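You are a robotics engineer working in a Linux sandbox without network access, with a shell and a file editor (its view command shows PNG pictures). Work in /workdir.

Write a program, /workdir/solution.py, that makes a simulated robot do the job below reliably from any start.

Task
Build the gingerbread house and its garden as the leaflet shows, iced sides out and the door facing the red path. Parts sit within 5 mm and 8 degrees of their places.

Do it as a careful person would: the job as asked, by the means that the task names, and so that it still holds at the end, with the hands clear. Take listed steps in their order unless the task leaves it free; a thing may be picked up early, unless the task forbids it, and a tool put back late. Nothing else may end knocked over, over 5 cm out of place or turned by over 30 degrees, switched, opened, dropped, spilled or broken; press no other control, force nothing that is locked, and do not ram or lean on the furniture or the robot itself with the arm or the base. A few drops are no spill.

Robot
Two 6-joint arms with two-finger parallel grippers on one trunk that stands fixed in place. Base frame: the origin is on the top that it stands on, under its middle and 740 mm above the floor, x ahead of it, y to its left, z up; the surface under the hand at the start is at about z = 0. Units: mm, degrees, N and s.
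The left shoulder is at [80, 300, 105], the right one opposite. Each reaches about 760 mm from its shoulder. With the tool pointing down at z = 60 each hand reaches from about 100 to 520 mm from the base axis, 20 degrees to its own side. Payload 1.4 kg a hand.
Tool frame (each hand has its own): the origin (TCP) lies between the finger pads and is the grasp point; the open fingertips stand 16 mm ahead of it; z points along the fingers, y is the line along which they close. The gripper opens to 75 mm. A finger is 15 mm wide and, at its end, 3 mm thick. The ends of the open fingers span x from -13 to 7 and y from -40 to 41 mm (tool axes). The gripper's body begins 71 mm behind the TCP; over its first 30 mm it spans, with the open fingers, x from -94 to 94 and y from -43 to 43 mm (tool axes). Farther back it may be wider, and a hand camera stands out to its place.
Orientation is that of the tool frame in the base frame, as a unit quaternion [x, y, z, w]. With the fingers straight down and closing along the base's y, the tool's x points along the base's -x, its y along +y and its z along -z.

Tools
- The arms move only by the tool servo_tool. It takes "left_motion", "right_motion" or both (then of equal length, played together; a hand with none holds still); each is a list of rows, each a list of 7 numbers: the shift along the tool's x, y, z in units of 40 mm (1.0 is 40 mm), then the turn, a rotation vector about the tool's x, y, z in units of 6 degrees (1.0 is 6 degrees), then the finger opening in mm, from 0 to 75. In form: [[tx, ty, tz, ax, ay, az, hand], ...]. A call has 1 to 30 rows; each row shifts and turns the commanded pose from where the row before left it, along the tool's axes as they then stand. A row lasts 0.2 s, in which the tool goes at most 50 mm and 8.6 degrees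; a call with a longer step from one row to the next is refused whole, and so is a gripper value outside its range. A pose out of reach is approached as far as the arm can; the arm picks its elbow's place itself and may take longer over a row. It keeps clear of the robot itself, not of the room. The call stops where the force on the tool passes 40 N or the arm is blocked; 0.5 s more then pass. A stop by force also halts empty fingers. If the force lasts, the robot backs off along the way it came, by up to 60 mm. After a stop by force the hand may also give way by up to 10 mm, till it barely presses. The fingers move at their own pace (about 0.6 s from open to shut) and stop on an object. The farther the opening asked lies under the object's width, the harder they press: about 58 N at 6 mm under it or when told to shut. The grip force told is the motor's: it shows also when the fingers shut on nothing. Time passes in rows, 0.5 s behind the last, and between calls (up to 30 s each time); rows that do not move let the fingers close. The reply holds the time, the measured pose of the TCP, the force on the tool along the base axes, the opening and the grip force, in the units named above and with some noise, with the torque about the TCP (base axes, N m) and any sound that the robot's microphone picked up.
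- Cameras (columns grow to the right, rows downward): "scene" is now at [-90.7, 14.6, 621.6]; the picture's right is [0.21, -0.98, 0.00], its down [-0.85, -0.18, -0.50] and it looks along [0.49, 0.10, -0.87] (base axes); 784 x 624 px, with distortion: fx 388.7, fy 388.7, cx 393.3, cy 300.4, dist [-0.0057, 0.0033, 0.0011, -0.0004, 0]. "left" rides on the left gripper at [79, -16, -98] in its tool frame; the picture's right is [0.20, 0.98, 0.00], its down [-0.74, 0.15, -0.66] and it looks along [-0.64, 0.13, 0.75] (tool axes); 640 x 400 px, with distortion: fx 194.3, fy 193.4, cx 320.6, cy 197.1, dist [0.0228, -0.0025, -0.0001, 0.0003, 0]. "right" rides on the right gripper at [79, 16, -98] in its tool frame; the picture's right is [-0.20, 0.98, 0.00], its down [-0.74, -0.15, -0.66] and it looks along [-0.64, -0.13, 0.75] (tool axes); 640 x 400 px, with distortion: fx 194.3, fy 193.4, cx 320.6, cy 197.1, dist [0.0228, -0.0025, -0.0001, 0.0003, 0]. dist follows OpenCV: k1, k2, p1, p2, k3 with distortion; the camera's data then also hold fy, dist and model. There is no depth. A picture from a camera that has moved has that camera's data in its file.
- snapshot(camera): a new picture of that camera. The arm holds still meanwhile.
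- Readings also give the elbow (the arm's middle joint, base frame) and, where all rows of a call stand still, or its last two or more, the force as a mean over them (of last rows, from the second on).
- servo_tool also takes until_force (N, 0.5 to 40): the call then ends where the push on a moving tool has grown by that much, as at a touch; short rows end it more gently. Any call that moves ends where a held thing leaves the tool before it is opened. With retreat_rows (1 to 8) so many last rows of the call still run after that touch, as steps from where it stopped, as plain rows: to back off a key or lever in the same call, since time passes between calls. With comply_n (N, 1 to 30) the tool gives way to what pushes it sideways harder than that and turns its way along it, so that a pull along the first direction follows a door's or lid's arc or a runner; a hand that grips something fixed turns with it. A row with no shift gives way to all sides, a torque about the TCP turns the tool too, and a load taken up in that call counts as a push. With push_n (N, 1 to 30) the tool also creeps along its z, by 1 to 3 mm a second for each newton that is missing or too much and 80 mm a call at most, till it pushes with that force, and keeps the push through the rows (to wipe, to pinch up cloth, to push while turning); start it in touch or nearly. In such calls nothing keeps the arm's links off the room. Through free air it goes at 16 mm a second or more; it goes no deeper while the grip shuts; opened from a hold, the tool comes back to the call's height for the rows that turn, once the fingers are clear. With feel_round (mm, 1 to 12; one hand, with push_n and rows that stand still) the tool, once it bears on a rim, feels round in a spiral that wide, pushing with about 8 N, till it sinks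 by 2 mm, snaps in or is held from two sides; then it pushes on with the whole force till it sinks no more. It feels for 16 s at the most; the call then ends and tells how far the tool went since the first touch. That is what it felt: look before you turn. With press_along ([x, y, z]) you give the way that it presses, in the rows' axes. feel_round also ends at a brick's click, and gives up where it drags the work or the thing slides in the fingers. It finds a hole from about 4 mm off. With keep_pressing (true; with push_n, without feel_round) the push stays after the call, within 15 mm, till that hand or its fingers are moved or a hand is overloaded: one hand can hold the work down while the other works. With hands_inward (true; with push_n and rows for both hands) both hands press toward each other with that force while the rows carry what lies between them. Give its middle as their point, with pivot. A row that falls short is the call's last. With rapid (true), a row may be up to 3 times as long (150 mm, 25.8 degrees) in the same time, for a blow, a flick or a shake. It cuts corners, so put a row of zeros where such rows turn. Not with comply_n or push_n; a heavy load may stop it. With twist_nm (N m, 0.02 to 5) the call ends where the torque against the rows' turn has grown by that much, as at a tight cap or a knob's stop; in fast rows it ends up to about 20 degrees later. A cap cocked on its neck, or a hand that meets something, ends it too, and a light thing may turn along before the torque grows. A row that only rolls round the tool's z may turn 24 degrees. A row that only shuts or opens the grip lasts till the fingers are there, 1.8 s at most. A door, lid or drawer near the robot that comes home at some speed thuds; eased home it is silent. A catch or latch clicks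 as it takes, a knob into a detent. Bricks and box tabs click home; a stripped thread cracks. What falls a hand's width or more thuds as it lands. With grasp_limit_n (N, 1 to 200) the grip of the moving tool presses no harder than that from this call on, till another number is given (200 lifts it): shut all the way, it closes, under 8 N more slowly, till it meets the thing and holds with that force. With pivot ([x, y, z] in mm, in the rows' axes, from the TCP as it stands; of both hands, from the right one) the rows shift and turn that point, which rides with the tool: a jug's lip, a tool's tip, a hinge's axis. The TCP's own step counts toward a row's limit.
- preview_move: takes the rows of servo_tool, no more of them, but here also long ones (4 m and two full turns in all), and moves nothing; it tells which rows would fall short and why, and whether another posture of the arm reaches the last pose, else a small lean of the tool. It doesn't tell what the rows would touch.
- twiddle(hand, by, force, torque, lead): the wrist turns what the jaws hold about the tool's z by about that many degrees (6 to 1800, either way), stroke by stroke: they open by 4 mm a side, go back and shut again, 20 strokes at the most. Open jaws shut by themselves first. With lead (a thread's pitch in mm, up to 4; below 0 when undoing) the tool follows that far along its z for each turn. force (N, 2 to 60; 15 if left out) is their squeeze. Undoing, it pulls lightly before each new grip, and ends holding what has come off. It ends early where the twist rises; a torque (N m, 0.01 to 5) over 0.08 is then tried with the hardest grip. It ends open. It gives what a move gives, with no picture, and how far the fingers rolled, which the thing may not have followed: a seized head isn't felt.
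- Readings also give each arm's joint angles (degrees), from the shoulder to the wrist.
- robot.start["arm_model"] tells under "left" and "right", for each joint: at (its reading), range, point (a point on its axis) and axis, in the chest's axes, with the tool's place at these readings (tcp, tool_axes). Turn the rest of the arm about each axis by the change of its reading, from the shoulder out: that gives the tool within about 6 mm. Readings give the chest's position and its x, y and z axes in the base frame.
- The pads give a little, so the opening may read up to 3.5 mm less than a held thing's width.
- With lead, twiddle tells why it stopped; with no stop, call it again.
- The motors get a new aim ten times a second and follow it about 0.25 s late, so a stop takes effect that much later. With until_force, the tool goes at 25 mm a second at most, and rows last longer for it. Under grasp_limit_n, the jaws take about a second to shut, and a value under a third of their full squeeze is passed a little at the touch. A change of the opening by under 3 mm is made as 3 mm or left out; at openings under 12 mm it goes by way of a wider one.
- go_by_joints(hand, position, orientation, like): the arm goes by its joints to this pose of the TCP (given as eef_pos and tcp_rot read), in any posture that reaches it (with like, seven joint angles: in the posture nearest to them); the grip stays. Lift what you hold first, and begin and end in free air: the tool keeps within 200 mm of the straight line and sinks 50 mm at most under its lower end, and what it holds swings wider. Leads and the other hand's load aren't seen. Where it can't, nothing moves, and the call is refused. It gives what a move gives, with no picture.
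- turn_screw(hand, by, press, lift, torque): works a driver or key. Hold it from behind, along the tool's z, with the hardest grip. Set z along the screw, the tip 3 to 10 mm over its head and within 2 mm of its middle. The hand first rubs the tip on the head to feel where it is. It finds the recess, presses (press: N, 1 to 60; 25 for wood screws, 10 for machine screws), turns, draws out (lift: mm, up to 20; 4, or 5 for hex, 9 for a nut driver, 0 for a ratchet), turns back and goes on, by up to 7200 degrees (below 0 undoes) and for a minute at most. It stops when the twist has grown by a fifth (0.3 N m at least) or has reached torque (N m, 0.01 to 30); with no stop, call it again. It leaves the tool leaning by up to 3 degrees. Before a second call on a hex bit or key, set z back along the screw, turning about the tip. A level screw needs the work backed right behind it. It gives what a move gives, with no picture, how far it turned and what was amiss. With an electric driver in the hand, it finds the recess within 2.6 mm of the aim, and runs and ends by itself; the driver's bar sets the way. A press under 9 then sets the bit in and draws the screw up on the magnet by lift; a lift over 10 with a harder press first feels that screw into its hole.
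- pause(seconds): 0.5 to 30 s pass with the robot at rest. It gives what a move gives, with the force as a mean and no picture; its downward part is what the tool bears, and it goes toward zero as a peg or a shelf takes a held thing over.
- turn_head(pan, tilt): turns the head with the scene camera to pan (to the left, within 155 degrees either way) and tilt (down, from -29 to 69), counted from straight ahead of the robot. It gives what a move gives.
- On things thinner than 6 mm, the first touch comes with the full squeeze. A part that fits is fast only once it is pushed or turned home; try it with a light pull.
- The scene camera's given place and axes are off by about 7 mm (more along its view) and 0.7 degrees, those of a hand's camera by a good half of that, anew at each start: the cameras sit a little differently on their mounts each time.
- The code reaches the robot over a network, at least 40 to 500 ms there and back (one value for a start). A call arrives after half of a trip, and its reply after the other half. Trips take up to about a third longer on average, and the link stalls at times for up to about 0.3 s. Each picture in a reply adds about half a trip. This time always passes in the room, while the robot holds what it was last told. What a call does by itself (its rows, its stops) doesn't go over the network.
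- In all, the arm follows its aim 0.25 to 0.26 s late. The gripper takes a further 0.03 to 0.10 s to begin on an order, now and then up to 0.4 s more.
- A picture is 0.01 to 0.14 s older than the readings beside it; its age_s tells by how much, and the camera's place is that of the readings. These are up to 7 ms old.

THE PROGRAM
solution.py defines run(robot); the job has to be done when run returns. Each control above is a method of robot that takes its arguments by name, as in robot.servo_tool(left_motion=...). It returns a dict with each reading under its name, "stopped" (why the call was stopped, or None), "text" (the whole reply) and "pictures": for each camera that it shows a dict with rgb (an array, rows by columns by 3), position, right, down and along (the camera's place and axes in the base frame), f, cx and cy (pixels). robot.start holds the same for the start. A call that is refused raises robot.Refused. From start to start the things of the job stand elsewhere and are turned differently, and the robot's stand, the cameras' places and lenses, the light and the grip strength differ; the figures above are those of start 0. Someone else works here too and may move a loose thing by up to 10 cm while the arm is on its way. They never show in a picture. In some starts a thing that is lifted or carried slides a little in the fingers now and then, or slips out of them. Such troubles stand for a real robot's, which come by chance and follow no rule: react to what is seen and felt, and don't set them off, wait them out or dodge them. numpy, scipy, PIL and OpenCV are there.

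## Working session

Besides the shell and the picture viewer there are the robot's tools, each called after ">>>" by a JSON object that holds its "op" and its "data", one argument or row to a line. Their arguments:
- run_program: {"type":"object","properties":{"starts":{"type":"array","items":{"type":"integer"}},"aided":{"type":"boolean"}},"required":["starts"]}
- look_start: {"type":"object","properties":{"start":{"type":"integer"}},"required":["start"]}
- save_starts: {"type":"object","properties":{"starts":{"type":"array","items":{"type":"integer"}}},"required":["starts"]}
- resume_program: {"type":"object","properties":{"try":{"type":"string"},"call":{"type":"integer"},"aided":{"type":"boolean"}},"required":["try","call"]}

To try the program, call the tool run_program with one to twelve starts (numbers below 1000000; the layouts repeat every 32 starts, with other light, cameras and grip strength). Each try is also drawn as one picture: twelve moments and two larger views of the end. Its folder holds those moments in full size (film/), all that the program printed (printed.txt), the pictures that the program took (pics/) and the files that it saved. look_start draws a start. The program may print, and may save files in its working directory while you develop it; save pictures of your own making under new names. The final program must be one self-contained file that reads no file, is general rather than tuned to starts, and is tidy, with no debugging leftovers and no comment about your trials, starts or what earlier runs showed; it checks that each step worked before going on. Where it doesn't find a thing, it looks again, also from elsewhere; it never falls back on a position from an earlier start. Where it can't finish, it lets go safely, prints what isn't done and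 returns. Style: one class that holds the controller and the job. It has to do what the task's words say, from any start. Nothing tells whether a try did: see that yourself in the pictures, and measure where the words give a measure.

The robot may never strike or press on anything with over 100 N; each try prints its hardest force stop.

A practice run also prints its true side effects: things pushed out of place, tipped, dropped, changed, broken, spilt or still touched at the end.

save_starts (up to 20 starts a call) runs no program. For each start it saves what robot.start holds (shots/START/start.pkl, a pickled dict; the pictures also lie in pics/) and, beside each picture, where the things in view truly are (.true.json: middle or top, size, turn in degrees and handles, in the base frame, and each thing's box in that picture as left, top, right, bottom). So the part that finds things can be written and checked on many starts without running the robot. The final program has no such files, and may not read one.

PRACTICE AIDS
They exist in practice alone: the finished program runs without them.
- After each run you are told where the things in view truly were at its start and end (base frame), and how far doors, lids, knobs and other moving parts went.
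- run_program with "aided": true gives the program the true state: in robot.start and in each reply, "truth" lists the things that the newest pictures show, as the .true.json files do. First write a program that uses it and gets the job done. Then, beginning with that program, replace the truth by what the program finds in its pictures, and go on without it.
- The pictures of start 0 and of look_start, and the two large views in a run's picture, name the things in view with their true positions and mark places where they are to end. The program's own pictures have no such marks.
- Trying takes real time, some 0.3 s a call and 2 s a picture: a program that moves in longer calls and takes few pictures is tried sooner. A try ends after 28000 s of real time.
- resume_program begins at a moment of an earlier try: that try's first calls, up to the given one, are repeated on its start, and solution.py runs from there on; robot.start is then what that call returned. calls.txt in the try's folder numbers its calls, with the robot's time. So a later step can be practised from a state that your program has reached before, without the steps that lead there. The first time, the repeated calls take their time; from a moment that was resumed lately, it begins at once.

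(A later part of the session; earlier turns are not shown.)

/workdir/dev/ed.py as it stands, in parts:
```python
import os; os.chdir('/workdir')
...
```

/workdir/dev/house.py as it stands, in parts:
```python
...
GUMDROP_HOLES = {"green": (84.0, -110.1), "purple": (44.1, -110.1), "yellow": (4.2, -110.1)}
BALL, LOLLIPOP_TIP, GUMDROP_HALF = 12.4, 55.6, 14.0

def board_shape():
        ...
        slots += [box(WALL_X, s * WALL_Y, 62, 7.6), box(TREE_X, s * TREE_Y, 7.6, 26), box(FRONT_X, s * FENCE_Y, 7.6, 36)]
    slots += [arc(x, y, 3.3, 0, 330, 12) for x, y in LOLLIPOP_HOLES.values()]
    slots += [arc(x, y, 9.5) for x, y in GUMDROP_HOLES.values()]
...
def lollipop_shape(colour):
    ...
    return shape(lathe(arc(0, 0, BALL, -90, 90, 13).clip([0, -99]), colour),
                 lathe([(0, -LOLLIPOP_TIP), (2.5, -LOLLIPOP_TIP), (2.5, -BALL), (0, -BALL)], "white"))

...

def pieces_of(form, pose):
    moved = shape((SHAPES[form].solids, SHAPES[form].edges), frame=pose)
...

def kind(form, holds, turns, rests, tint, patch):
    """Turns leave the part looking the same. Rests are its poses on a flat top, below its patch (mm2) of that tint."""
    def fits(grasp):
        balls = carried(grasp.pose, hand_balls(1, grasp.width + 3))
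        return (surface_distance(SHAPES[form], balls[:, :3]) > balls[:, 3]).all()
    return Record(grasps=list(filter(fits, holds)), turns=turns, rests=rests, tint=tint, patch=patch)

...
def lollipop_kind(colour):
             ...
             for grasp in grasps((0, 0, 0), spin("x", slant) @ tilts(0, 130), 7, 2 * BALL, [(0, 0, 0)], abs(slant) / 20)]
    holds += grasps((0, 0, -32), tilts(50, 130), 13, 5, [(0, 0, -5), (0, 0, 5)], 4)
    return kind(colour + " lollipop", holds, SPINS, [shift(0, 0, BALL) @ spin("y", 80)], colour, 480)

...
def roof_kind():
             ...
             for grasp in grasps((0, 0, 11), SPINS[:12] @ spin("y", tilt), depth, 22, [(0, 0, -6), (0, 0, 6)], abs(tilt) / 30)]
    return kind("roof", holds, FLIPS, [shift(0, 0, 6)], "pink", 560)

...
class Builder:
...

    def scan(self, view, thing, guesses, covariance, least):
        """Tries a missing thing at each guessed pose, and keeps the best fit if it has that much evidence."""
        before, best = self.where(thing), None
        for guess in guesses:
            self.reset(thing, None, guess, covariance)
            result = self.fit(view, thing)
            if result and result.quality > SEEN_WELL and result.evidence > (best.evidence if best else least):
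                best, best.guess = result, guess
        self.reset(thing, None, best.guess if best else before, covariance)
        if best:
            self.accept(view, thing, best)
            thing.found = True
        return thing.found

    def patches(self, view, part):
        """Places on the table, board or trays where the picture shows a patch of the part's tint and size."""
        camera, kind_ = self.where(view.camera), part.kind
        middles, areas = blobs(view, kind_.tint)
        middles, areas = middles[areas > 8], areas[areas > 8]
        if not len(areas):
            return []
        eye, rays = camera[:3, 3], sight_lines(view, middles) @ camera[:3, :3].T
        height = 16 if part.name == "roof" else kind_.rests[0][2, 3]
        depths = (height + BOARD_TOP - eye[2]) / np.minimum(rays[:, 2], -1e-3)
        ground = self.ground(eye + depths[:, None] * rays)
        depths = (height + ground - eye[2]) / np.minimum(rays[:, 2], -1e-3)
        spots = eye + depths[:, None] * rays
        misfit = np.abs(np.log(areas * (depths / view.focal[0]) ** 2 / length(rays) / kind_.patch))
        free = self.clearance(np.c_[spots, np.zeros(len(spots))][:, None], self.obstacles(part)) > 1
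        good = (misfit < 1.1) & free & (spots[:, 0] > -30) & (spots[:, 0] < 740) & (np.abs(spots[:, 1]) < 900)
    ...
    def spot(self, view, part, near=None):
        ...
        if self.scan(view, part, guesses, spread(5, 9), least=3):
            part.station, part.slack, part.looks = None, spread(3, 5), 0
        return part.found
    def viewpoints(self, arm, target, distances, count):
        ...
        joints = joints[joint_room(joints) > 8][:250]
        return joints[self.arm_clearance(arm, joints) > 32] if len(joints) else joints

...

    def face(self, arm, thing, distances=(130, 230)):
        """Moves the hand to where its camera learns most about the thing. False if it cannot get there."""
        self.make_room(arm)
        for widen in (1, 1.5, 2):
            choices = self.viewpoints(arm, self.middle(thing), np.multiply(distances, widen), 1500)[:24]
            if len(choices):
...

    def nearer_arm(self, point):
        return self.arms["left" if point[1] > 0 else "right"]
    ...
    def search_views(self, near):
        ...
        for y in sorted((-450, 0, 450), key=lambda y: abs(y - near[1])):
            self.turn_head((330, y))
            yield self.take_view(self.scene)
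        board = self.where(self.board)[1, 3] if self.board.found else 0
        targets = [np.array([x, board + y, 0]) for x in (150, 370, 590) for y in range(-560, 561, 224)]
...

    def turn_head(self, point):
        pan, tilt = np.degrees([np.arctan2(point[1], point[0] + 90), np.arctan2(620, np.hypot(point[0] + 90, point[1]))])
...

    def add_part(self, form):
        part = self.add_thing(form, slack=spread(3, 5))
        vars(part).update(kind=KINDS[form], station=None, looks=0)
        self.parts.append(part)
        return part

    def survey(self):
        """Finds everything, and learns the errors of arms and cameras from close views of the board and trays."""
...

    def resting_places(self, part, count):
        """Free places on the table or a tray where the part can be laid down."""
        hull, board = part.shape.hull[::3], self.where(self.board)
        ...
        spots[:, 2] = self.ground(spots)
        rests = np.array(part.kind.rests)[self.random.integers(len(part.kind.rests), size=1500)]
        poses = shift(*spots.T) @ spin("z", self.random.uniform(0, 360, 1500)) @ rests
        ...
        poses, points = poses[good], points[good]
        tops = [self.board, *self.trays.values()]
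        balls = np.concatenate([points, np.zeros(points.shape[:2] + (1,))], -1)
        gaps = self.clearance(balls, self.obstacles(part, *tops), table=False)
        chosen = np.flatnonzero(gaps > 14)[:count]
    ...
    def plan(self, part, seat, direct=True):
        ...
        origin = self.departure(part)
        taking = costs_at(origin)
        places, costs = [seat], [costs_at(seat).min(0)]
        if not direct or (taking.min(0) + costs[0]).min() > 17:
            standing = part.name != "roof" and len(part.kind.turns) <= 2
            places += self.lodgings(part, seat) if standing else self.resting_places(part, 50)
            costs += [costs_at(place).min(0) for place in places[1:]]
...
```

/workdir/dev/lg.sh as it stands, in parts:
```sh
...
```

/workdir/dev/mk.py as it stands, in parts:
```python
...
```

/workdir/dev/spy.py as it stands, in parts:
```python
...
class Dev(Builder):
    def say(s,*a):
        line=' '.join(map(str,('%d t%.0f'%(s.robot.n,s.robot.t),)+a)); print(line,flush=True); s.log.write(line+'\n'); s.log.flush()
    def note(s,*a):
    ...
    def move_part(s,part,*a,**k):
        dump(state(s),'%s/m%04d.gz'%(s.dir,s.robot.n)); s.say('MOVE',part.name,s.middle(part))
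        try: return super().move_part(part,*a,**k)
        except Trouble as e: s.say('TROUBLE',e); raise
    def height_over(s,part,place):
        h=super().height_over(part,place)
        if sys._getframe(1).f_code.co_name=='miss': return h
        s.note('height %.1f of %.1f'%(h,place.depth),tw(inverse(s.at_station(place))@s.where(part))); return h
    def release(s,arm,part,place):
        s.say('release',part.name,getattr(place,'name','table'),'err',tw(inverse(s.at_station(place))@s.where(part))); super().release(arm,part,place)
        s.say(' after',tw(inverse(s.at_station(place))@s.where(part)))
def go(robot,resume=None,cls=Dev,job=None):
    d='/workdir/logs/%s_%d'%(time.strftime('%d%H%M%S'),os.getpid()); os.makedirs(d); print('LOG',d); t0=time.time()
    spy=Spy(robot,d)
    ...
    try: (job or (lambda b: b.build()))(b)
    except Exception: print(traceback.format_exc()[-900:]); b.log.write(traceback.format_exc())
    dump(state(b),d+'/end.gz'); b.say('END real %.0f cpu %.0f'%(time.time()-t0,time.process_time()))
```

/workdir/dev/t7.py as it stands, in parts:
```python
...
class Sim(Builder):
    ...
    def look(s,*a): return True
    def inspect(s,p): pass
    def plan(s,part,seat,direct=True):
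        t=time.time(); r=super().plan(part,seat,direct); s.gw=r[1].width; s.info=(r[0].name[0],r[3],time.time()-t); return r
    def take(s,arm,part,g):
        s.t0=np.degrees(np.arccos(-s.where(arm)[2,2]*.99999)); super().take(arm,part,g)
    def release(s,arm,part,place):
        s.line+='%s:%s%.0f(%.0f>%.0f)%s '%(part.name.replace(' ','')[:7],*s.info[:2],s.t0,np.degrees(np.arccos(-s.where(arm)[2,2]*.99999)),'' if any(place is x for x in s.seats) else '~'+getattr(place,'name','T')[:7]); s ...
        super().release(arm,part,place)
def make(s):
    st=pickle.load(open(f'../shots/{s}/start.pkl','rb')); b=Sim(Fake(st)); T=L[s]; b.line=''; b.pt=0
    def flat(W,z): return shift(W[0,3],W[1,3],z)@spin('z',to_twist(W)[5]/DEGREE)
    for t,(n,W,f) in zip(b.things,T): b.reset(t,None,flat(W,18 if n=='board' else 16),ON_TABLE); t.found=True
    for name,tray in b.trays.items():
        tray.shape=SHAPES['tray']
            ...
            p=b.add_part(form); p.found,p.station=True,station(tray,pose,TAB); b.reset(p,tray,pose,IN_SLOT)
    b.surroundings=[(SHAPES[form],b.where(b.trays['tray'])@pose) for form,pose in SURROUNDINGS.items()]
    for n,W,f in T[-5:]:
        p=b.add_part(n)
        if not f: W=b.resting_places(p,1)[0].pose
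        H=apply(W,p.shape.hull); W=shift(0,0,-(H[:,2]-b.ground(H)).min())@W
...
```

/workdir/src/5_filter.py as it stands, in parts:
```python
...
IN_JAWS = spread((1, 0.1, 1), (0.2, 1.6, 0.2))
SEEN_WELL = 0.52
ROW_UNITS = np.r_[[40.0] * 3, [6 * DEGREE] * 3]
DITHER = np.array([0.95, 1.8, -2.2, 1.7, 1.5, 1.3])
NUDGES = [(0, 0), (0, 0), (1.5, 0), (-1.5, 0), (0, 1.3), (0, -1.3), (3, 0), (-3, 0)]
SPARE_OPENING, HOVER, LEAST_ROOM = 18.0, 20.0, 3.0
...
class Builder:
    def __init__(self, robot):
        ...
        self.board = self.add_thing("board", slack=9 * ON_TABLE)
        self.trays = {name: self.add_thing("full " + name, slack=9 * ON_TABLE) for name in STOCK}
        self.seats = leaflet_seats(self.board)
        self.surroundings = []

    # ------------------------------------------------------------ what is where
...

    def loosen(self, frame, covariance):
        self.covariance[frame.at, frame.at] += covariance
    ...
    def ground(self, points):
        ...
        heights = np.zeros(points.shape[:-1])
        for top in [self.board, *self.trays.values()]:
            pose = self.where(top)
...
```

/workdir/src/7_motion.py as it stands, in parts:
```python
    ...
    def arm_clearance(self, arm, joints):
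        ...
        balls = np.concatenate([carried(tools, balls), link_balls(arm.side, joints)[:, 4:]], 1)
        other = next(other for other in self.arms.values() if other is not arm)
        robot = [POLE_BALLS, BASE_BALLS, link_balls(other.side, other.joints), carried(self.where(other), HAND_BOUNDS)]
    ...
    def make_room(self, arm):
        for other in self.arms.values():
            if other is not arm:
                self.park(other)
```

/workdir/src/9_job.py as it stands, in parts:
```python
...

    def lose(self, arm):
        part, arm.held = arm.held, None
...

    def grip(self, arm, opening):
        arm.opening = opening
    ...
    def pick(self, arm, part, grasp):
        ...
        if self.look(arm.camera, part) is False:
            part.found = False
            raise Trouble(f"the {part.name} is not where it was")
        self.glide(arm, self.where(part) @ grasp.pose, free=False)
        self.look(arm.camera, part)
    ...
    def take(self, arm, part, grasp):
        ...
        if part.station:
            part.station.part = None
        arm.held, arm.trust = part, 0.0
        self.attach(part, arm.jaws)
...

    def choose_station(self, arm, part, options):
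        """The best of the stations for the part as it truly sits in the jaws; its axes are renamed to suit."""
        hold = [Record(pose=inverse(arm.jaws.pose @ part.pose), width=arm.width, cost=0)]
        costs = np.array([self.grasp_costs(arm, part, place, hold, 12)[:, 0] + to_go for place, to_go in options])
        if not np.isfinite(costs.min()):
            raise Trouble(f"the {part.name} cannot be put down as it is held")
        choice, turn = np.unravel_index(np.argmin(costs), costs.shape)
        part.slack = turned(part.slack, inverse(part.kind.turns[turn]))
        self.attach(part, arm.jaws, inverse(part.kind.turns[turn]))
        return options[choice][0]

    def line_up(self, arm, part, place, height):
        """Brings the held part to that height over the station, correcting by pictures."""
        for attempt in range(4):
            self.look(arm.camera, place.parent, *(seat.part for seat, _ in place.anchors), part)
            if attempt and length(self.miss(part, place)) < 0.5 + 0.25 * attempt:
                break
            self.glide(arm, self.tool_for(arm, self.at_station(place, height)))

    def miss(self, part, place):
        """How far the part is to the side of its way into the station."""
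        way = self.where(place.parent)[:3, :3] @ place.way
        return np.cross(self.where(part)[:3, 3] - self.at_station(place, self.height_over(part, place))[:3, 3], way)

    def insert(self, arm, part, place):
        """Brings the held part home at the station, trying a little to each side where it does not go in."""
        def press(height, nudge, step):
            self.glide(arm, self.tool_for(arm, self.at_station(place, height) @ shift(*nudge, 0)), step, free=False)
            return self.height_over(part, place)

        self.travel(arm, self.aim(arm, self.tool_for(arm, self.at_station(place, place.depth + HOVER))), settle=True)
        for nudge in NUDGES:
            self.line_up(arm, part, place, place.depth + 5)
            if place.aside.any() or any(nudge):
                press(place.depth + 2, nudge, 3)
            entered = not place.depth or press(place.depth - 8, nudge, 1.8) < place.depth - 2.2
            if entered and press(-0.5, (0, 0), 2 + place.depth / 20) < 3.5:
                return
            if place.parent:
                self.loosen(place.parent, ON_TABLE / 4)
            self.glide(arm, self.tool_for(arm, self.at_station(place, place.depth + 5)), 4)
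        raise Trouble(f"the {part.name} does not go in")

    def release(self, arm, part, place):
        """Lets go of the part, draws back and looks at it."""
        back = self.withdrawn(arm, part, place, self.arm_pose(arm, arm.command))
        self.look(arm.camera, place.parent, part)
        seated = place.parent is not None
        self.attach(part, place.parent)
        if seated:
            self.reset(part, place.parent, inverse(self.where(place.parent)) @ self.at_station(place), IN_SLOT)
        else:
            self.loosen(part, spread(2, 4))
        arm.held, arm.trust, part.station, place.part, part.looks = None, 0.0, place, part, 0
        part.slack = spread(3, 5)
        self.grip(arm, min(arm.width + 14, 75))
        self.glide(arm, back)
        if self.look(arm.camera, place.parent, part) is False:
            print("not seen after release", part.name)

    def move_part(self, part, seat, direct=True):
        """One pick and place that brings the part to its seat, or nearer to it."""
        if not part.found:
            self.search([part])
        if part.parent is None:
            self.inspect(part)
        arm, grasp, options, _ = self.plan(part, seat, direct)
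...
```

```bash
cd /workdir/dev; python - <<'EOF'
from ed import *
sub(SH,"BALL, LOLLIPOP_TIP, GUMDROP_HALF = 12.4, 55.6, 14.0","BALL, LOLLIPOP_TIP, GUMDROP_HALF = 12.2, 56.0, 14.0")
sub(SH,"(2.5, -LOLLIPOP_TIP), (2.5, -BALL)","(3.1, -LOLLIPOP_TIP), (3.1, -BALL)")
sub(SH,"arc(x, y, 3.3, 0, 330, 12)","arc(x, y, 3.6, 0, 330, 12)")
between(SH,"def pieces_of",None,'''def group(members):
    """One shape from several (shape, pose)."""
    moved = [shape((form.solids, form.edges), frame=pose) for form, pose in members]
    return shape(*((form.solids, form.edges) for form in moved))


''')
sub(PA,"tilts(50, 130), 13, 5,","tilts(50, 130), 13, 6,")
sub(PA,'spin("y", 80)], colour, 480','spin("y", 80.6)], colour, 480')
sub(F,'''        self.trays = {name: self.add_thing("full " + name, slack=9 * ON_TABLE) for name in STOCK}
        self.seats = leaflet_seats(self.board)
        self.surroundings = []
''','''        self.trays = {name: self.add_thing("tray", slack=9 * ON_TABLE) for name in STOCK}
        self.tops = [self.board, *self.trays.values()]
        self.seats = leaflet_seats(self.board)
        self.surroundings, self.gaze = [], None
        for name, tray in self.trays.items():
            for form, pose in STOCK[name]:
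                part = self.add_part(form)
                part.station, part.slack = station(tray, pose, TAB), 4 * IN_SLOT
                self.reset(part, tray, pose, 2 * IN_SLOT)
        for form in LOOSE:
            self.add_part(form)
''')
sub(F,'''    def loosen(self''','''    def add_part(self, form):
        part = self.add_thing(form, slack=ASTRAY)
        vars(part).update(kind=KINDS[form], station=None, looks=0, setbacks=0)
        self.parts.append(part)
        return part

    def loosen(self''')
sub(F,"SEEN_WELL = 0.52","ASTRAY = spread(3, 5)\nSEEN_WELL = 0.52")
sub(F,"for top in [self.board, *self.trays.values()]:","for top in self.tops:")
sub(PL,'''        tops = [self.board, *self.trays.values()]
''','')
sub(PL,"self.obstacles(part, *tops)","self.obstacles(part, *self.tops)")
sub(F,"NUDGES = [(0, 0), (0, 0), (1.5, 0), (-1.5, 0), (0, 1.3), (0, -1.3), (3, 0), (-3, 0)]","NUDGES = [(0, 0), (0, 0), (0, 0), (2, 0), (-2, 0), (0, 1.6), (0, -1.6), (4, 0), (-4, 0)]")

between(FI,"    def scan(","    def patches",'''    def scan(self, view, thing, guesses, covariance, least):
        """Tries the thing at each guessed pose, and takes the best fit if it has that much evidence."""
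        before, best = (thing.parent, thing.pose, self.covariance.copy()), None
        for guess in guesses:
            self.reset(thing, None, guess, covariance)
            result = self.fit(view, thing)
            if result and result.quality > SEEN_WELL and result.evidence > (best.evidence if best else least):
                best, best.guess = result, guess
        thing.parent, thing.pose, self.covariance = before
        if best:
            self.reset(thing, None, best.guess, covariance)
            self.accept(view, thing, best)
            thing.found = True
        return best is not None

    def locate(self, view, top, guesses, covariance):
        """Looks for the board or a tray with the parts that stand on it, unless it shows where it was."""
        bare, load = top.shape, [part for part in self.parts if part.parent is top]
        top.shape = group([(bare, np.eye(4))] + [(part.shape, part.pose) for part in load])
        for part in load:
            part.found = False
        still = top.found and self.fit(view, top, top.slack)
        if not top.found or still and still.quality < 0.45 and len(still.edges) > 100:
            self.scan(view, top, guesses, covariance, 45 if top is self.board else 30)
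        top.shape = bare
        for part in load:
            part.found = top.found

''')
sub(FI,"part.station, part.slack, part.looks = None, spread(3, 5), 0","part.station, part.slack, part.looks = None, ASTRAY, 0")
sub(FI,'''    def face(self, arm, thing, distances=(130, 230)):
        """Moves the hand to where its camera learns most about the thing. False if it cannot get there."""
        self.make_room(arm)
''','''    def face(self, arm, thing, distances=(130, 230)):
        """Moves the hand to where its camera learns most about the thing. False if it cannot get there."""
        if thing is not self.other(arm).held:
            self.make_room(arm)
''')
sub(FI,'''    def nearer_arm(''','''    def other(self, arm):
        return self.arms["right" if arm.side > 0 else "left"]

    def nearer_arm(''')
sub(M,'''        for other in self.arms.values():
            if other is not arm:
                self.park(other)
''','''        self.park(self.other(arm))
''')
sub(M,"other = next(other for other in self.arms.values() if other is not arm)","other = self.other(arm)")
between(FI,"    def turn_head",None,'''    def overview(self, y):
        """A picture from the head, turned to that side of the table."""
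        if y != self.gaze:
            pan, tilt = np.degrees([np.arctan2(y, 420), np.arctan2(620, np.hypot(420, y))])
            self.read(self.robot.turn_head(pan=float(pan), tilt=float(tilt)))
            self.gaze = y
        return self.take_view(self.scene)

    def loose_parts(self):
        return [part for part in self.parts if part.parent is None]

    def find_board_and_trays(self):
        for view in self.search_views(np.zeros(3)):
            guesses = [shift(335, y, BOARD_TOP) @ spin("z", yaw) for y in range(-360, 361, 60) for yaw in (-9, 9)]
            self.locate(view, self.board, guesses, spread((28, 25, 0.3), (0.1, 0.1, 6)))
            for name, side in (("tray", -1), ("rack", 1)) if self.board.found else ():
                guesses = [shift(x, self.where(self.board)[1, 3] + side * y, TRAY_TOP)
                           for x in (295, 330, 365) for y in range(250, 401, 30)]
                self.locate(view, self.trays[name], guesses, spread((15, 12, 0.3), (0.1, 0.1, 5)))
            if all(top.found for top in self.tops):
                return
        raise Trouble("cannot find the board and both trays")

    def review(self):
        """Checks from the head that nothing has been moved, and looks for what has."""
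        view = self.overview(round(self.where(self.board)[1, 3] / 150) * 150)
        for top in self.tops:
            guesses = [shift(x, y, 0) @ self.where(top) @ spin("z", yaw)
                       for x in range(-90, 91, 45) for y in range(-90, 91, 45) for yaw in (-14, 0, 14)]
            self.locate(view, top, guesses, spread((18, 18, 0.3), (0.1, 0.1, 6)))
        for part in self.loose_parts():
            part.found = part.found and not self.has_gone(view, part)
        for part in self.loose_parts():
            part.found or self.spot(view, part)

    def has_gone(self, view, part):
        """Whether a loose part's place is in plain sight, with no patch of its tint there."""
        centre = apply(self.where(part), part.kind.mark)
        around = centre + 14 * np.array([(1, 0, 0), (-1, 0, 0), (0, 1, 0), (0, -1, 0), (0, 0, 0)]) + 3 * UP
        local = apply(inverse(self.where(view.camera)), around)
        if self.obstruction(view, part)(around).any() or not in_picture(view, local).all():
            return False
        middles, areas = blobs(view, part.kind.tint)
        reach = (12 + part.kind.patch ** 0.5 / 4) * view.focal[0] / local[-1, 2]
        return not (length(middles[areas > 5] - project(view, local[-1])) < reach).any()

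    def survey(self):
        """Finds everything, and learns the errors of arms and cameras from close views of the board and trays."""
        for arm in self.arms.values():
            self.glide(arm, shift(-15, 0, 45) @ self.where(arm) @ spin("y", -15))
        self.find_board_and_trays()
        self.surroundings = [(SHAPES[form], self.where(self.trays["tray"]) @ pose) for form, pose in SURROUNDINGS.items()]
        for view in itertools.islice(self.search_views(np.zeros(3)), 3):
            for part in self.loose_parts():
                part.found or self.spot(view, part)
        for arm, name in zip(self.arms.values(), ("rack", "tray")):
            stock = [part for part in self.parts if part.parent is self.trays[name]]
            for thing in [self.board] * 4 + [stock[0], stock[3], stock[-1 if name == "rack" else 6]]:
                if self.face(arm, thing, (180, 260)):
                    self.look(arm.camera, *([thing] if thing is self.board else stock))

''')
sub(FI,'''            self.turn_head((330, y))
            yield self.take_view(self.scene)
''','''            yield self.overview(y)
''')
sub(FI,"return joints[self.arm_clearance(arm, joints) > 32] if len(joints) else joints","joints = joints[tool_pose(arm.side, joints)[:, 2, 3] > 75]\n        return joints[self.arm_clearance(arm, joints) > 32] if len(joints) else joints")
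sub(PA,'''def kind(form, holds, turns, rests, tint, patch):
    """Turns leave the part looking the same. Rests are its poses on a flat top, below its patch (mm2) of that tint."""''','''def kind(form, holds, turns, rests, tint, patch, mark=(0, 0, 0)):
    """Turns leave the part looking the same. Rests are its poses on a flat top, below the mark, which is the middle
    of a patch (mm2) of that tint."""''')
sub(PA,"rests=rests, tint=tint, patch=patch)","rests=rests, tint=tint, patch=patch,\n                  mark=np.array(mark, float))")
sub(PA,"rests, tint, patch)\n\n\ndef lollipop","rests, tint, patch, (0, 0, middle))\n\n\ndef lollipop")
sub(PA,'"pink", 560)','"pink", 560, (0, 0, 10))')
sub(FI,'''        height = 16 if part.name == "roof" else kind_.rests[0][2, 3]
''','''        height = apply(kind_.rests[0], kind_.mark)[0, 2]
''')

# stations
sub(PL,'''    def resting_places(self, part, count):
        """Free places on the table or a tray where the part can be laid down."""''','''    def resting_places(self, part, count, rests):
        """Free places on the table or a tray where the part can be laid down in one of these poses."""''')
sub(PL,"np.array(part.kind.rests)[self.random.integers(len(part.kind.rests), size=1500)]","np.array(rests)[self.random.integers(len(rests), size=1500)]")
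sub(PL,"self.resting_places(part, 50)","self.resting_places(part, 50, part.kind.rests)")
sub(PL,'''        taking = costs_at(origin)
''','''        taking = costs_at(origin)
        taking += self.random.exponential(4 * part.setbacks + 1e-6, taking.shape)
''')
sub('dev/t7.py',"b.resting_places(p,1)","b.resting_places(p,1,p.kind.rests)")

between(J,"    def choose_station","    def miss(",'''    def choose_station(self, arm, part, options):
        """Takes from the options the best station for the part as it truly sits in the jaws, and renames its axes
        to suit. None if there is no such station."""
        hold = [Record(pose=inverse(arm.jaws.pose @ part.pose), width=arm.width, cost=0)]
        costs = np.array([self.grasp_costs(arm, part, place, hold, 12)[:, 0] + to_go for place, to_go in options])
        if not np.isfinite(costs).any():
            return None
        choice, turn = np.unravel_index(np.argmin(costs), costs.shape)
        part.slack = turned(part.slack, inverse(part.kind.turns[turn]))
        self.attach(part, arm.jaws, inverse(part.kind.turns[turn]))
        return options.pop(choice)[0]

    def carriers(self, place):
        return [place.parent] + [seat.part for seat, _ in place.anchors]

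    def watch(self, arm, *others):
        """Updates the held part, which may have slid far in the fingers, and these other things."""
        view, part = self.take_view(arm.camera), arm.held
        seen = [self.observe(view, thing) for thing in others if thing]
        if self.observe(view, part) is False:
            result = self.fit(view, part, 9 * part.slack)
            if result and result.quality > SEEN_WELL + 0.08:
                self.accept(view, part, result)
        return seen

    def second_opinion(self, arm, place):
        """Looks at the held part with the other hand, from the side that tells most."""
        other = self.other(arm)
        if self.face(other, arm.held):
            self.look(other.camera, *self.carriers(place), arm.held)
            self.park(other)

    def line_up(self, arm, part, place, height):
        """Brings the held part to that height over the station, correcting by pictures."""
        sights = []
        for attempt in range(4):
            sights += self.watch(arm, *self.carriers(place))[:1]
            if sights == [False, False]:
                raise Trouble("the board is not where it was")
            if attempt and length(self.miss(part, place)) < 0.5 + 0.25 * attempt:
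                break
            self.glide(arm, self.tool_for(arm, self.at_station(place, height)))

''')
between(J,"        self.travel(arm, self.aim(arm, self.tool_for(arm, self.at_station(place, place.depth + HOVER))), settle=True)",None,'''        self.travel(arm, self.aim(arm, self.tool_for(arm, self.at_station(place, place.depth + HOVER))), settle=True)
        for attempt, nudge in enumerate(NUDGES if place.depth else NUDGES[:2]):
            if attempt in (1, 5) and place.depth:
                self.loosen(part, part.slack / 4)
                self.second_opinion(arm, place)
            self.line_up(arm, part, place, place.depth + 5)
            if place.aside.any() or any(nudge):
                press(place.depth + 2, nudge, 3)
            entered = not place.depth or press(place.depth - 8, nudge, 1.8) < place.depth - 2.2
            if entered and press(-0.5, (0, 0), 2 + place.depth / 20) < (3.5 if place.depth else 6):
                return
            if place.parent:
                self.loosen(place.parent, ON_TABLE / 4)
            self.glide(arm, self.tool_for(arm, self.at_station(place, place.depth + 5)), 4)
        self.glide(arm, self.tool_for(arm, self.at_station(place, place.depth + HOVER)))
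        raise Trouble(f"the {part.name} does not go in")

    def release(self, arm, part, place):
        """Lets go of the part, draws back and checks that it stays."""
        back = self.withdrawn(arm, part, place, self.arm_pose(arm, arm.command))
        self.watch(arm, place.parent)
        self.attach(part, place.parent)
        self.loosen(part, IN_SLOT if place.parent else ASTRAY / 2)
        arm.held, arm.trust, part.station, place.part, part.looks, part.slack = None, 0.0, place, part, 0, ASTRAY
        self.grip(arm, min(arm.width + 14, 75))
        self.glide(arm, back)
        if place.parent:
            self.confirm(arm, part)

    def sits_well(self, part):
        """Whether the part is estimated to be at its station."""
        pose, target = self.where(part), self.at_station(part.station)
        offset = length(self.middle(part) - apply(target, (part.shape.low + part.shape.high) / 2)[0])
        return offset < 4.2 and (part.kind.turns[:, 2, 2] * (pose[:3, 2] @ target[:3, 2])).max() > np.cos(8 * DEGREE)

    def confirm(self, arm, part):
        """Checks by pictures, if need be from other sides, that the part stands at its station."""
        for attempt in range(3):
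            if attempt and not self.face(arm, part):
                break
            seen = self.look(arm.camera, part.parent, part)
            if seen and self.sits_well(part):
                return
        if seen is not None:
            self.stray(part)
            part.found = seen
            raise Trouble(f"the {part.name} does not sit in its place")

    def put_down(self, arm, part, options):
        """Sets the held part down at the best station that works; failing all, anywhere as it is held."""
        for _ in range(6):
            place = self.choose_station(arm, part, options)
            if place is None:
                held = self.where(part) * [1, 1, 1, 0] + shift(0, 0, 0) * [0, 0, 0, 1]
                rests = [shift(0, 0, -apply(held, part.shape.hull)[:, 2].min()) @ held]
                options = [(place, toll) for rests, toll in ((part.kind.rests, 0), (rests, 50))
                           for place in self.resting_places(part, 30, rests)]
                continue
            try:
                self.insert(arm, part, place)
            except Trouble as trouble:
                if not arm.held:
                    raise
                self.report(trouble)
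                part.setbacks += 1
                self.review()
            else:
                return self.release(arm, part, place)
        raise Trouble(f"cannot put the {part.name} down")

    def move_part(self, part, seat, direct=True):
        """One pick and place that brings the part to its seat, or nearer to it."""
        if not part.found:
            self.search([part])
        if part.parent is None:
            self.inspect(part)
        origin = part.station or station(None, self.where(part))
        arm, grasp, options, _ = self.plan(part, seat, direct)
        self.pick(arm, part, grasp)
        self.watch(arm)
        self.put_down(arm, part, options + [(origin, 200)])

    # ------------------------------------------------------------ the job

    def report(self, trouble):
        print("Trying again:", trouble)

    def is_placed(self, part):
        return any(seat.part is part for seat in self.seats)

    def over_board(self, part):
        local = apply(inverse(self.where(self.board)) @ self.where(part), part.shape.hull)
        return part.found and (np.abs(local[:, :2]) < self.board.shape.high[:2] - 5).all(1).any()

    def next_move(self, seat):
        """The move that is due for this seat: clearing the board comes first."""
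        spare = [part for part in self.parts if part.name == seat.form and not self.is_placed(part)]
        part = max(spare, key=lambda part: (-part.setbacks // 3, part.parent is self.board or self.over_board(part),
                                            self.middle(part)[1]))
        for other in self.loose_parts():
            if other is not part and other.setbacks < 4 and (self.over_board(other) or not other.found):
                goal = [goal for goal in self.seats if goal.form == other.name][-1]
                return other, station(self.board, goal.pose, goal.depth, goal.way), False
        return part, seat, True

    def fill(self, seat):
        """Works on a seat till its part is in it."""
        for _ in range(14):
            if seat.part or not all(self.carriers(seat)):
                break
            self.review()
            part, goal, direct = self.next_move(seat)
            try:
                if part.found:
                    self.move_part(part, goal, direct)
                else:
                    self.search([part])
            except Trouble as trouble:
                self.report(trouble)
                part.setbacks += 1
                if any(arm.held for arm in self.arms.values()):
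                    raise
                if part.setbacks > 8:
                    break

    def build(self):
        self.survey()
        for seat in self.seats:
            self.fill(seat)
        for arm in self.arms.values():
            self.park(arm)


def run(robot):
    Builder(robot).build()
''')
sub(J,'''        if not part.found:
            self.search([part])
        if part.parent is None:''','''        if part.parent is None:''')
between(J,"    def lose(","    def grip(",'''    def stray(self, part):
        """Notes that a part is not where it belongs, and has to be looked for."""
        self.attach(part, None)
        if part.station:
            part.station.part = None
        part.found, part.station, part.slack, part.looks = False, None, ASTRAY, 0

    def lose(self, arm):
        part, arm.held, arm.opening, arm.trust = arm.held, None, 30.0, 0.0
        self.stray(part)
        raise Trouble(f"the {part.name} slipped out of the {arm.name} hand")

''')
sub(J,'''            part.found = False
            raise Trouble(f"the {part.name} is not where it was")
''','''            self.confirm(arm, part) if part.parent else self.inspect(part)
            raise Trouble(f"the {part.name} has to be approached anew")
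''')
sub(J,"            part.station.part = None\n        arm.held","            part.station.part, part.station = None, None\n        arm.held")
sub('dev/spy.py',"        try: return super().move_part(part,*a,**k)\n        except Trouble as e: s.say('TROUBLE',e); raise\n","        return super().move_part(part,*a,**k)\n    def report(s,e): s.say('TROUBLE',e)\n    def has_gone(s,v,p):\n        r=super().has_gone(v,p)\n        if r: s.say('gone',p.name,s.middle(p))\n        return r\n    def scan(s,v,t,*a,**k):\n        r=super().scan(v,t,*a,**k)\n        if r: s.note('found',t.name,v.camera.name,s.middle(t))\n        return r\n")
sub('dev/spy.py',"        s.say('release',part.name,getattr(place,'name','table'),'err',tw(inverse(s.at_station(place))@s.where(part))); super().release(arm,part,place)\n        s.say(' after',tw(inverse(s.at_station(place))@s.where(part)))","        s.note('release',part.name,getattr(place,'name','table'),'err',tw(inverse(s.at_station(place))@s.where(part))); super().release(arm,part,place)\n        s.say('PUT',part.name,'>',getattr(place,'name','table'),tw(inverse(s.at_station(place))@s.where(part)))")
sub('dev/spy.py',"print(line,flush=True); s.log","s.log")
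sub('dev/spy.py',"    dump(state(b),d+'/end.gz');","    print('EMPTY',[x.name for x in b.seats if not x.part],'real %.0f'%(time.time()-t0))\n    dump(state(b),d+'/end.gz');")
sub('dev/spy.py',"print(traceback.format_exc()[-900:])","print(traceback.format_exc()[-300:])")
EOF
python - <<'EOF'
import re
s=open('/workdir/dev/t7.py').read()
i=s.index("    for name,tray in b.trays.items():"); j=s.index("    b.surroundings=")
s=s[:i]+"    for p in b.parts: p.found=p.parent is not None\n"+s[j:]
s=s.replace("    for n,W,f in T[-5:]:\n        p=b.add_part(n)\n","    for (n,W,f),p in zip(T[-5:],b.parts[-5:]):\n")
s=s.replace("    def inspect(s,p): pass\n","    def inspect(s,p): pass\n    def review(s): pass\n    def watch(s,*a): return [True]\n    def report(s,e): s.line+='\\n  !%s %s\\n'%(e,getattr(s,'dbg','')); s.dbg=''; s.nerr+=1\n")
s=s.replace("b.line=''; b.pt=0","b.line=''; b.pt=0; b.nerr=0")
open('/workdir/dev/t7.py','w').write(s)
EOF
python mk.py; timeout 500 ./par.sh t7.py "0" "2"
```

```text
Traceback (most recent call last):
  File "/workdir/dev/t7.py", line 43, in <module>
    try: b.fill(seat)
         ~~~~~~^^^^^^
  File "/workdir/dev/house.py", line 1826, in fill
    self.search([part])
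    ~~~~~~~~~~~^^^^^^^^
  File "/workdir/dev/house.py", line 1256, in search
    for view in self.search_views(self.middle(parts[0])):
                ~~~~~~~~~~~~~~~~~^^^^^^^^^^^^^^^^^^^^^^^
  File "/workdir/dev/house.py", line 1242, in search_views
    yield self.overview(y)
          ~~~~~~~~~~~~~^^^
  File "/workdir/dev/house.py", line 1265, in overview
    self.read(self.robot.turn_head(pan=float(pan), tilt=float(tilt)))
              ^^^^^^^^^^^^^^^^^^^^
AttributeError: 'Fake' object has no attribute 'turn_head'
Traceback (most recent call last):
  File "/workdir/dev/t7.py", line 43, in <module>
    try: b.fill(seat)
         ~~~~~~^^^^^^
  File "/workdir/dev/house.py", line 1826, in fill
    self.search([part])
    ~~~~~~~~~~~^^^^^^^^
  File "/workdir/dev/house.py", line 1256, in search
    for view in self.search_views(self.middle(parts[0])):
                ~~~~~~~~~~~~~~~~~^^^^^^^^^^^^^^^^^^^^^^^
  File "/workdir/dev/house.py", line 1242, in search_views
    yield self.overview(y)
          ~~~~~~~~~~~~~^^^
  File "/workdir/dev/house.py", line 1265, in overview
    self.read(self.robot.turn_head(pan=float(pan), tilt=float(tilt)))
              ^^^^^^^^^^^^^^^^^^^^
AttributeError: 'Fake' object has no attribute 'turn_head'
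```

```bash
cd /workdir/dev; sed -i 's/zip(b.things,T)/zip(b.tops,T)/' t7.py; timeout 550 ./par.sh t7.py "0" "2" | cut -c1-700
```

```text
0 roof:l27(9>0)~T wall:l19(25>25)~back ga wall:l6(0>0) wall:l4(20>20) backgab:l12(5>5) frontga:l5(30>30) orangel:r25(6>1)~T orangel:l12(21>60) redloll:l13(23>67) greengu:r12(20>20) purpleg:l11(10>10) yellowg:l8(3>0) roof:l9(34>17) roof:r9(0>45) candyst:l6(20>20) lowertr:l6(30>30) lowertr:r5(25>25) uppertr:l11(60>60) uppertr:r7(35>35) fence:l21(30>30) fence:r12(40>40) man:r9(45>45)  
  rows 3296 calls 235 time 21 plan 7
2 wall:l18(30>30)~front g wall:r4(20>20) wall:r5(35>35) backgab:l23(35>35)~front g backgab:r9(5>5) frontga:l5(35>35) orangel:l11(21>60) redloll:r33(18>1)~T redloll:r12(31>50) greengu:r8(0>0) purpleg:r8(0>0) yellowg:r8(3>0) roof:l8(10>45) roof:r9(10>45) candyst:r6(20>20) lowertr:r6(0>0) lowertr:r4(20>20) uppertr:r7(25>25) uppertr:r6(20>20) fence:r11(25>25) fence:r11(35>35) man:r8(45>45)  
  rows 3275 calls 234 time 31 plan 8
```

```bash
cd /workdir; cat > solution.py <<'EOF'
import sys; sys.path.insert(0,'/workdir/dev')
from spy import *
def run(robot):
    go(robot)
EOF
```

```text
(no output)
```

>>> {"op": "run_program", "data": {
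  "starts": [0,2,4,7],
  "aided": true
}}

```text
start 0: the program ran to its end; ended at 2594 s after 1097 calls; force stops 0; side effects: none; picture: runs/017_start0/film.png
truly, at the start (base frame, mm): snow board middle [360.0, 160.0, 9.0], turned -88.0 degrees; front gable middle [387.0, 574.0, 68.0], turned 3.0 degrees; side wall middle [394.0, 448.0, 40.0], turned 3.0 degrees; roof panel middle [220.0, 268.0, 26.0], turned -75.0 degrees; lower tree half middle [457.0, -39.0, 39.0], turned 0.0 degrees; upper tree half middle [457.0, -167.0, 45.0], turned 0.0 degrees; garden fence middle [381.0, -39.0, 27.0], turned 0.0 degrees; back gable middle [391.0, 512.0, 68.0], turned 3.0 degrees; side wall middle [398.0, 384.0, 40.0], turned 3.0 degrees; roof panel middle [261.0, 616.0, 26.0], turned -175.0 degrees; lower tree half middle [457.0, -103.0, 39.0], turned 0.0 degrees; upper tree half middle [457.0, -231.0, 45.0], turned 0.0 degrees; garden fence middle [381.0, -103.0, 27.0], turned 0.0 degrees; gingerbread man middle [381.0, -167.0, 37.0], turned 0.0 degrees; candy stick middle [235.0, -135.0, 26.0], turned -90.0 degrees; red lollipop middle [171.0, -137.0, 8.0], turned 142.0 degrees
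truly, at the end (base frame, mm): snow board middle [360.0, 160.0, 9.0], turned -88.0 degrees; front gable middle [327.0, 160.0, 70.0], turned -88.0 degrees; side wall middle [385.0, 212.0, 42.0], turned -178.0 degrees; roof panel middle [397.0, 103.0, 100.0], turned 115.0 degrees; lower tree half middle [305.0, 263.0, 41.0], turned -88.0 degrees; upper tree half middle [312.0, 53.0, 59.0], turned 2.0 degrees; garden fence middle [269.0, 209.0, 29.0], turned -88.0 degrees; back gable middle [449.0, 162.0, 70.0], turned 94.0 degrees; side wall middle [390.0, 109.0, 42.0], turned 2.0 degrees; roof panel middle [387.0, 204.0, 108.0], turned -89.0 degrees; lower tree half middle [312.0, 53.0, 41.0], turned 92.0 degrees; upper tree half middle [305.0, 262.0, 59.0], turned 2.0 degrees; garden fence middle [272.0, 104.0, 29.0], turned -88.0 degrees; gingerbread man middle [270.0, 156.0, 39.0], turned 92.0 degrees; candy stick middle [235.0, -135.0, 26.0], turned -90.0 degrees; red lollipop middle [171.0, -137.0, 8.0], turned 142.0 degrees
LOG /workdir/logs/30171506_4872
EMPTY ['orange lollipop', 'red lollipop', 'right roof panel', 'candy stick', 'gingerbread man'] real 2979

start 2: the program ran to its end; ended at 4947 s after 2112 calls; force stops 0; side effects: ginger fence0 is still touched; picture: runs/017_start2/film.png
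truly, at the start (base frame, mm): snow board middle [327.0, -120.0, 9.0], turned -92.0 degrees; front gable middle [426.0, 266.0, 68.0], turned -2.0 degrees; side wall middle [421.0, 140.0, 40.0], turned -2.0 degrees; roof panel middle [161.0, 89.0, 25.0], turned 31.0 degrees; lower tree half middle [457.0, -339.0, 39.0], turned 0.0 degrees; upper tree half middle [457.0, -467.0, 45.0], turned 0.0 degrees; garden fence middle [381.0, -339.0, 27.0], turned 0.0 degrees; back gable middle [424.0, 204.0, 68.0], turned -2.0 degrees; side wall middle [419.0, 76.0, 40.0], turned -2.0 degrees; roof panel middle [234.0, 312.0, 28.0], turned 178.0 degrees; lower tree half middle [457.0, -403.0, 39.0], turned 0.0 degrees; upper tree half middle [457.0, -531.0, 45.0], turned 0.0 degrees; garden fence middle [381.0, -403.0, 27.0], turned 0.0 degrees; gingerbread man middle [381.0, -467.0, 37.0], turned 0.0 degrees; candy stick middle [235.0, -435.0, 26.0], turned -90.0 degrees; red lollipop middle [490.0, -634.0, 8.0], turned 140.0 degrees
truly, at the end (base frame, mm): snow board middle [327.0, -120.0, 9.0], turned -92.0 degrees; front gable middle [228.0, -123.0, 21.0], turned -85.0 degrees; side wall middle [357.0, -99.0, 21.0], turned 178.0 degrees; roof panel middle [361.0, 4.0, 31.0], turned 111.0 degrees; lower tree half middle [271.0, -223.0, 41.0], turned -92.0 degrees; upper tree half middle [270.0, -222.0, 59.0], turned -2.0 degrees; garden fence middle [383.0, -339.0, 44.0], turned -180.0 degrees; back gable middle [433.0, -56.0, 28.0], turned 37.0 degrees; side wall middle [353.0, -172.0, 42.0], turned -2.0 degrees; roof panel middle [352.0, -16.0, 38.0], turned -25.0 degrees; lower tree half middle [457.0, -401.0, 39.0], turned 0.0 degrees; garden fence middle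 [381.0, -402.0, 27.0], turned 0.0 degrees; gingerbread man middle [381.0, -466.0, 37.0], turned 0.0 degrees; candy stick middle [235.0, -435.0, 26.0], turned -90.0 degrees; orange lollipop middle [638.0, -536.0, 8.0], turned 64.0 degrees; yellow gumdrop middle [327.0, -230.0, 21.0], turned -6.0 degrees
LOG /workdir/logs/30171507_4896
ev/house.py", line 1790, in move_part
    self.put_down(arm, part, options + [(origin, 200)])
    ~~~~~~~~~~~~~^^^^^^^^^^^^^^^^^^^^^^^^^^^^^^^^^^^^^^
  File "/workdir/dev/house.py", line 1780, in put_down
    raise Trouble(f"cannot put the {part.name} down")
house.Trouble: cannot put the fence down

EMPTY ['orange lollipop', 'red lollipop', 'left roof panel', 'right roof panel', 'candy stick', 'left lower tree half', 'left upper tree half', 'left fence', 'right fence', 'gingerbread man'] real 6261

start 4: the program ran to its end; ended at 2058 s after 936 calls; force stops 0; side effects: ginger fence1 is still touched; picture: runs/017_start4/film.png
truly, at the start (base frame, mm): snow board middle [353.0, -136.0, 9.0], turned -90.0 degrees; front gable middle [402.0, 274.0, 68.0], turned -4.0 degrees; side wall middle [392.0, 147.0, 40.0], turned -4.0 degrees; roof panel middle [243.0, -95.0, 30.0], turned 76.0 degrees; lower tree half middle [457.0, -339.0, 39.0], turned 0.0 degrees; upper tree half middle [457.0, -467.0, 45.0], turned 0.0 degrees; garden fence middle [381.0, -339.0, 27.0], turned 0.0 degrees; back gable middle [397.0, 211.0, 68.0], turned -4.0 degrees; side wall middle [387.0, 84.0, 40.0], turned -4.0 degrees; roof panel middle [249.0, 255.0, 29.0], turned -94.0 degrees; lower tree half middle [457.0, -403.0, 39.0], turned 0.0 degrees; upper tree half middle [457.0, -531.0, 45.0], turned 0.0 degrees; garden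 fence middle [381.0, -403.0, 27.0], turned 0.0 degrees; gingerbread man middle [381.0, -467.0, 37.0], turned 0.0 degrees; candy stick middle [235.0, -435.0, 26.0], turned -90.0 degrees; red lollipop middle [343.0, -648.0, 8.0], turned 87.0 degrees
truly, at the end (base frame, mm): snow board middle [353.0, -136.0, 9.0], turned -90.0 degrees; front gable middle [319.0, -135.0, 70.0], turned -90.0 degrees; side wall middle [380.0, -85.0, 42.0], turned 180.0 degrees; roof panel middle [385.0, -195.0, 99.0], turned -64.0 degrees; lower tree half middle [302.0, -29.0, 41.0], turned 90.0 degrees; upper tree half middle [302.0, -28.0, 59.0], turned 1.0 degrees; garden fence middle [263.0, -83.0, 29.0], turned 90.0 degrees; back gable middle [440.0, -136.0, 70.0], turned 92.0 degrees; side wall middle [381.0, -188.0, 42.0], turned 0.0 degrees; roof panel middle [381.0, -93.0, 108.0], turned -91.0 degrees; lower tree half middle [302.0, -242.0, 41.0], turned 90.0 degrees; upper tree half middle [303.0, -242.0, 59.0], turned 0.0 degrees; garden fence middle [267.0, -186.0, 46.0], turned 84.0 degrees; gingerbread man middle [381.0, -467.0, 37.0], turned 0.0 degrees; candy stick middle [235.0, -435.0, 26.0], turned -90.0 degrees; red lollipop middle [343.0, -648.0, 8.0], turned 87.0 degrees
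LOG /workdir/logs/30171507_4892
ev/house.py", line 1790, in move_part
    self.put_down(arm, part, options + [(origin, 200)])
    ~~~~~~~~~~~~~^^^^^^^^^^^^^^^^^^^^^^^^^^^^^^^^^^^^^^
  File "/workdir/dev/house.py", line 1780, in put_down
    raise Trouble(f"cannot put the {part.name} down")
house.Trouble: cannot put the fence down

EMPTY ['red lollipop', 'right roof panel', 'candy stick', 'right fence', 'gingerbread man'] real 2758

start 7: the program ran to its end; ended at 1454 s after 673 calls; force stops 0; side effects: ginger roof0 is still touched; picture: runs/017_start7/film.png
truly, at the start (base frame, mm): snow board middle [341.0, 159.0, 9.0], turned -85.0 degrees; front gable middle [406.0, 562.0, 68.0], turned -7.0 degrees; side wall middle [391.0, 436.0, 40.0], turned -7.0 degrees; roof panel middle [293.0, 148.0, 31.0], turned 127.0 degrees; lower tree half middle [457.0, -39.0, 39.0], turned 0.0 degrees; upper tree half middle [457.0, -167.0, 45.0], turned 0.0 degrees; garden fence middle [381.0, -39.0, 27.0], turned 0.0 degrees; back gable middle [398.0, 500.0, 68.0], turned -7.0 degrees; side wall middle [383.0, 373.0, 40.0], turned -7.0 degrees; roof panel middle [229.0, 643.0, 25.0], turned -3.0 degrees; lower tree half middle [457.0, -103.0, 39.0], turned 0.0 degrees; upper tree half middle [457.0, -231.0, 45.0], turned 0.0 degrees; garden fence middle [381.0, -103.0, 27.0], turned 0.0 degrees; gingerbread man middle [381.0, -167.0, 37.0], turned 0.0 degrees; candy stick middle [235.0, -135.0, 26.0], turned -90.0 degrees; red lollipop middle [113.0, 7.0, 8.0], turned -85.0 degrees
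truly, at the end (base frame, mm): snow board middle [341.0, 158.0, 9.0], turned -85.0 degrees; front gable middle [307.0, 154.0, 70.0], turned -85.0 degrees; roof panel middle [367.0, 209.0, 121.0], turned 76.0 degrees; lower tree half middle [457.0, -39.0, 39.0], turned 0.0 degrees; upper tree half middle [457.0, -167.0, 45.0], turned 0.0 degrees; garden fence middle [381.0, -39.0, 27.0], turned 0.0 degrees; back gable middle [428.0, 164.0, 70.0], turned 95.0 degrees; side wall middle [372.0, 109.0, 42.0], turned 5.0 degrees; roof panel middle [230.0, 643.0, 25.0], turned 8.0 degrees; lower tree half middle [457.0, -103.0, 39.0], turned 0.0 degrees; upper tree half middle [457.0, -231.0, 45.0], turned 0.0 degrees; garden fence middle [381.0, -103.0, 27.0], turned 0.0 degrees; gingerbread man middle [381.0, -167.0, 37.0], turned 0.0 degrees; candy stick middle [235.0, -135.0, 26.0], turned -90.0 degrees; red lollipop middle [137.0, -149.0, 8.0], turned -96.0 degrees; orange lollipop middle [404.0, 273.0, 40.0], turned 73.0 degrees
LOG /workdir/logs/30171507_4886
dev/house.py", line 1790, in move_part
    self.put_down(arm, part, options + [(origin, 200)])
    ~~~~~~~~~~~~~^^^^^^^^^^^^^^^^^^^^^^^^^^^^^^^^^^^^^^
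  File "/workdir/dev/house.py", line 1780, in put_down
    raise Trouble(f"cannot put the {part.name} down")
house.Trouble: cannot put the roof down

EMPTY ['red lollipop', 'left roof panel', 'right roof panel', 'candy stick', 'left lower tree half', 'right lower tree half', 'left upper tree half', 'right upper tree half', 'left fence', 'right fence', 'gingerbread man'] real 2030
```

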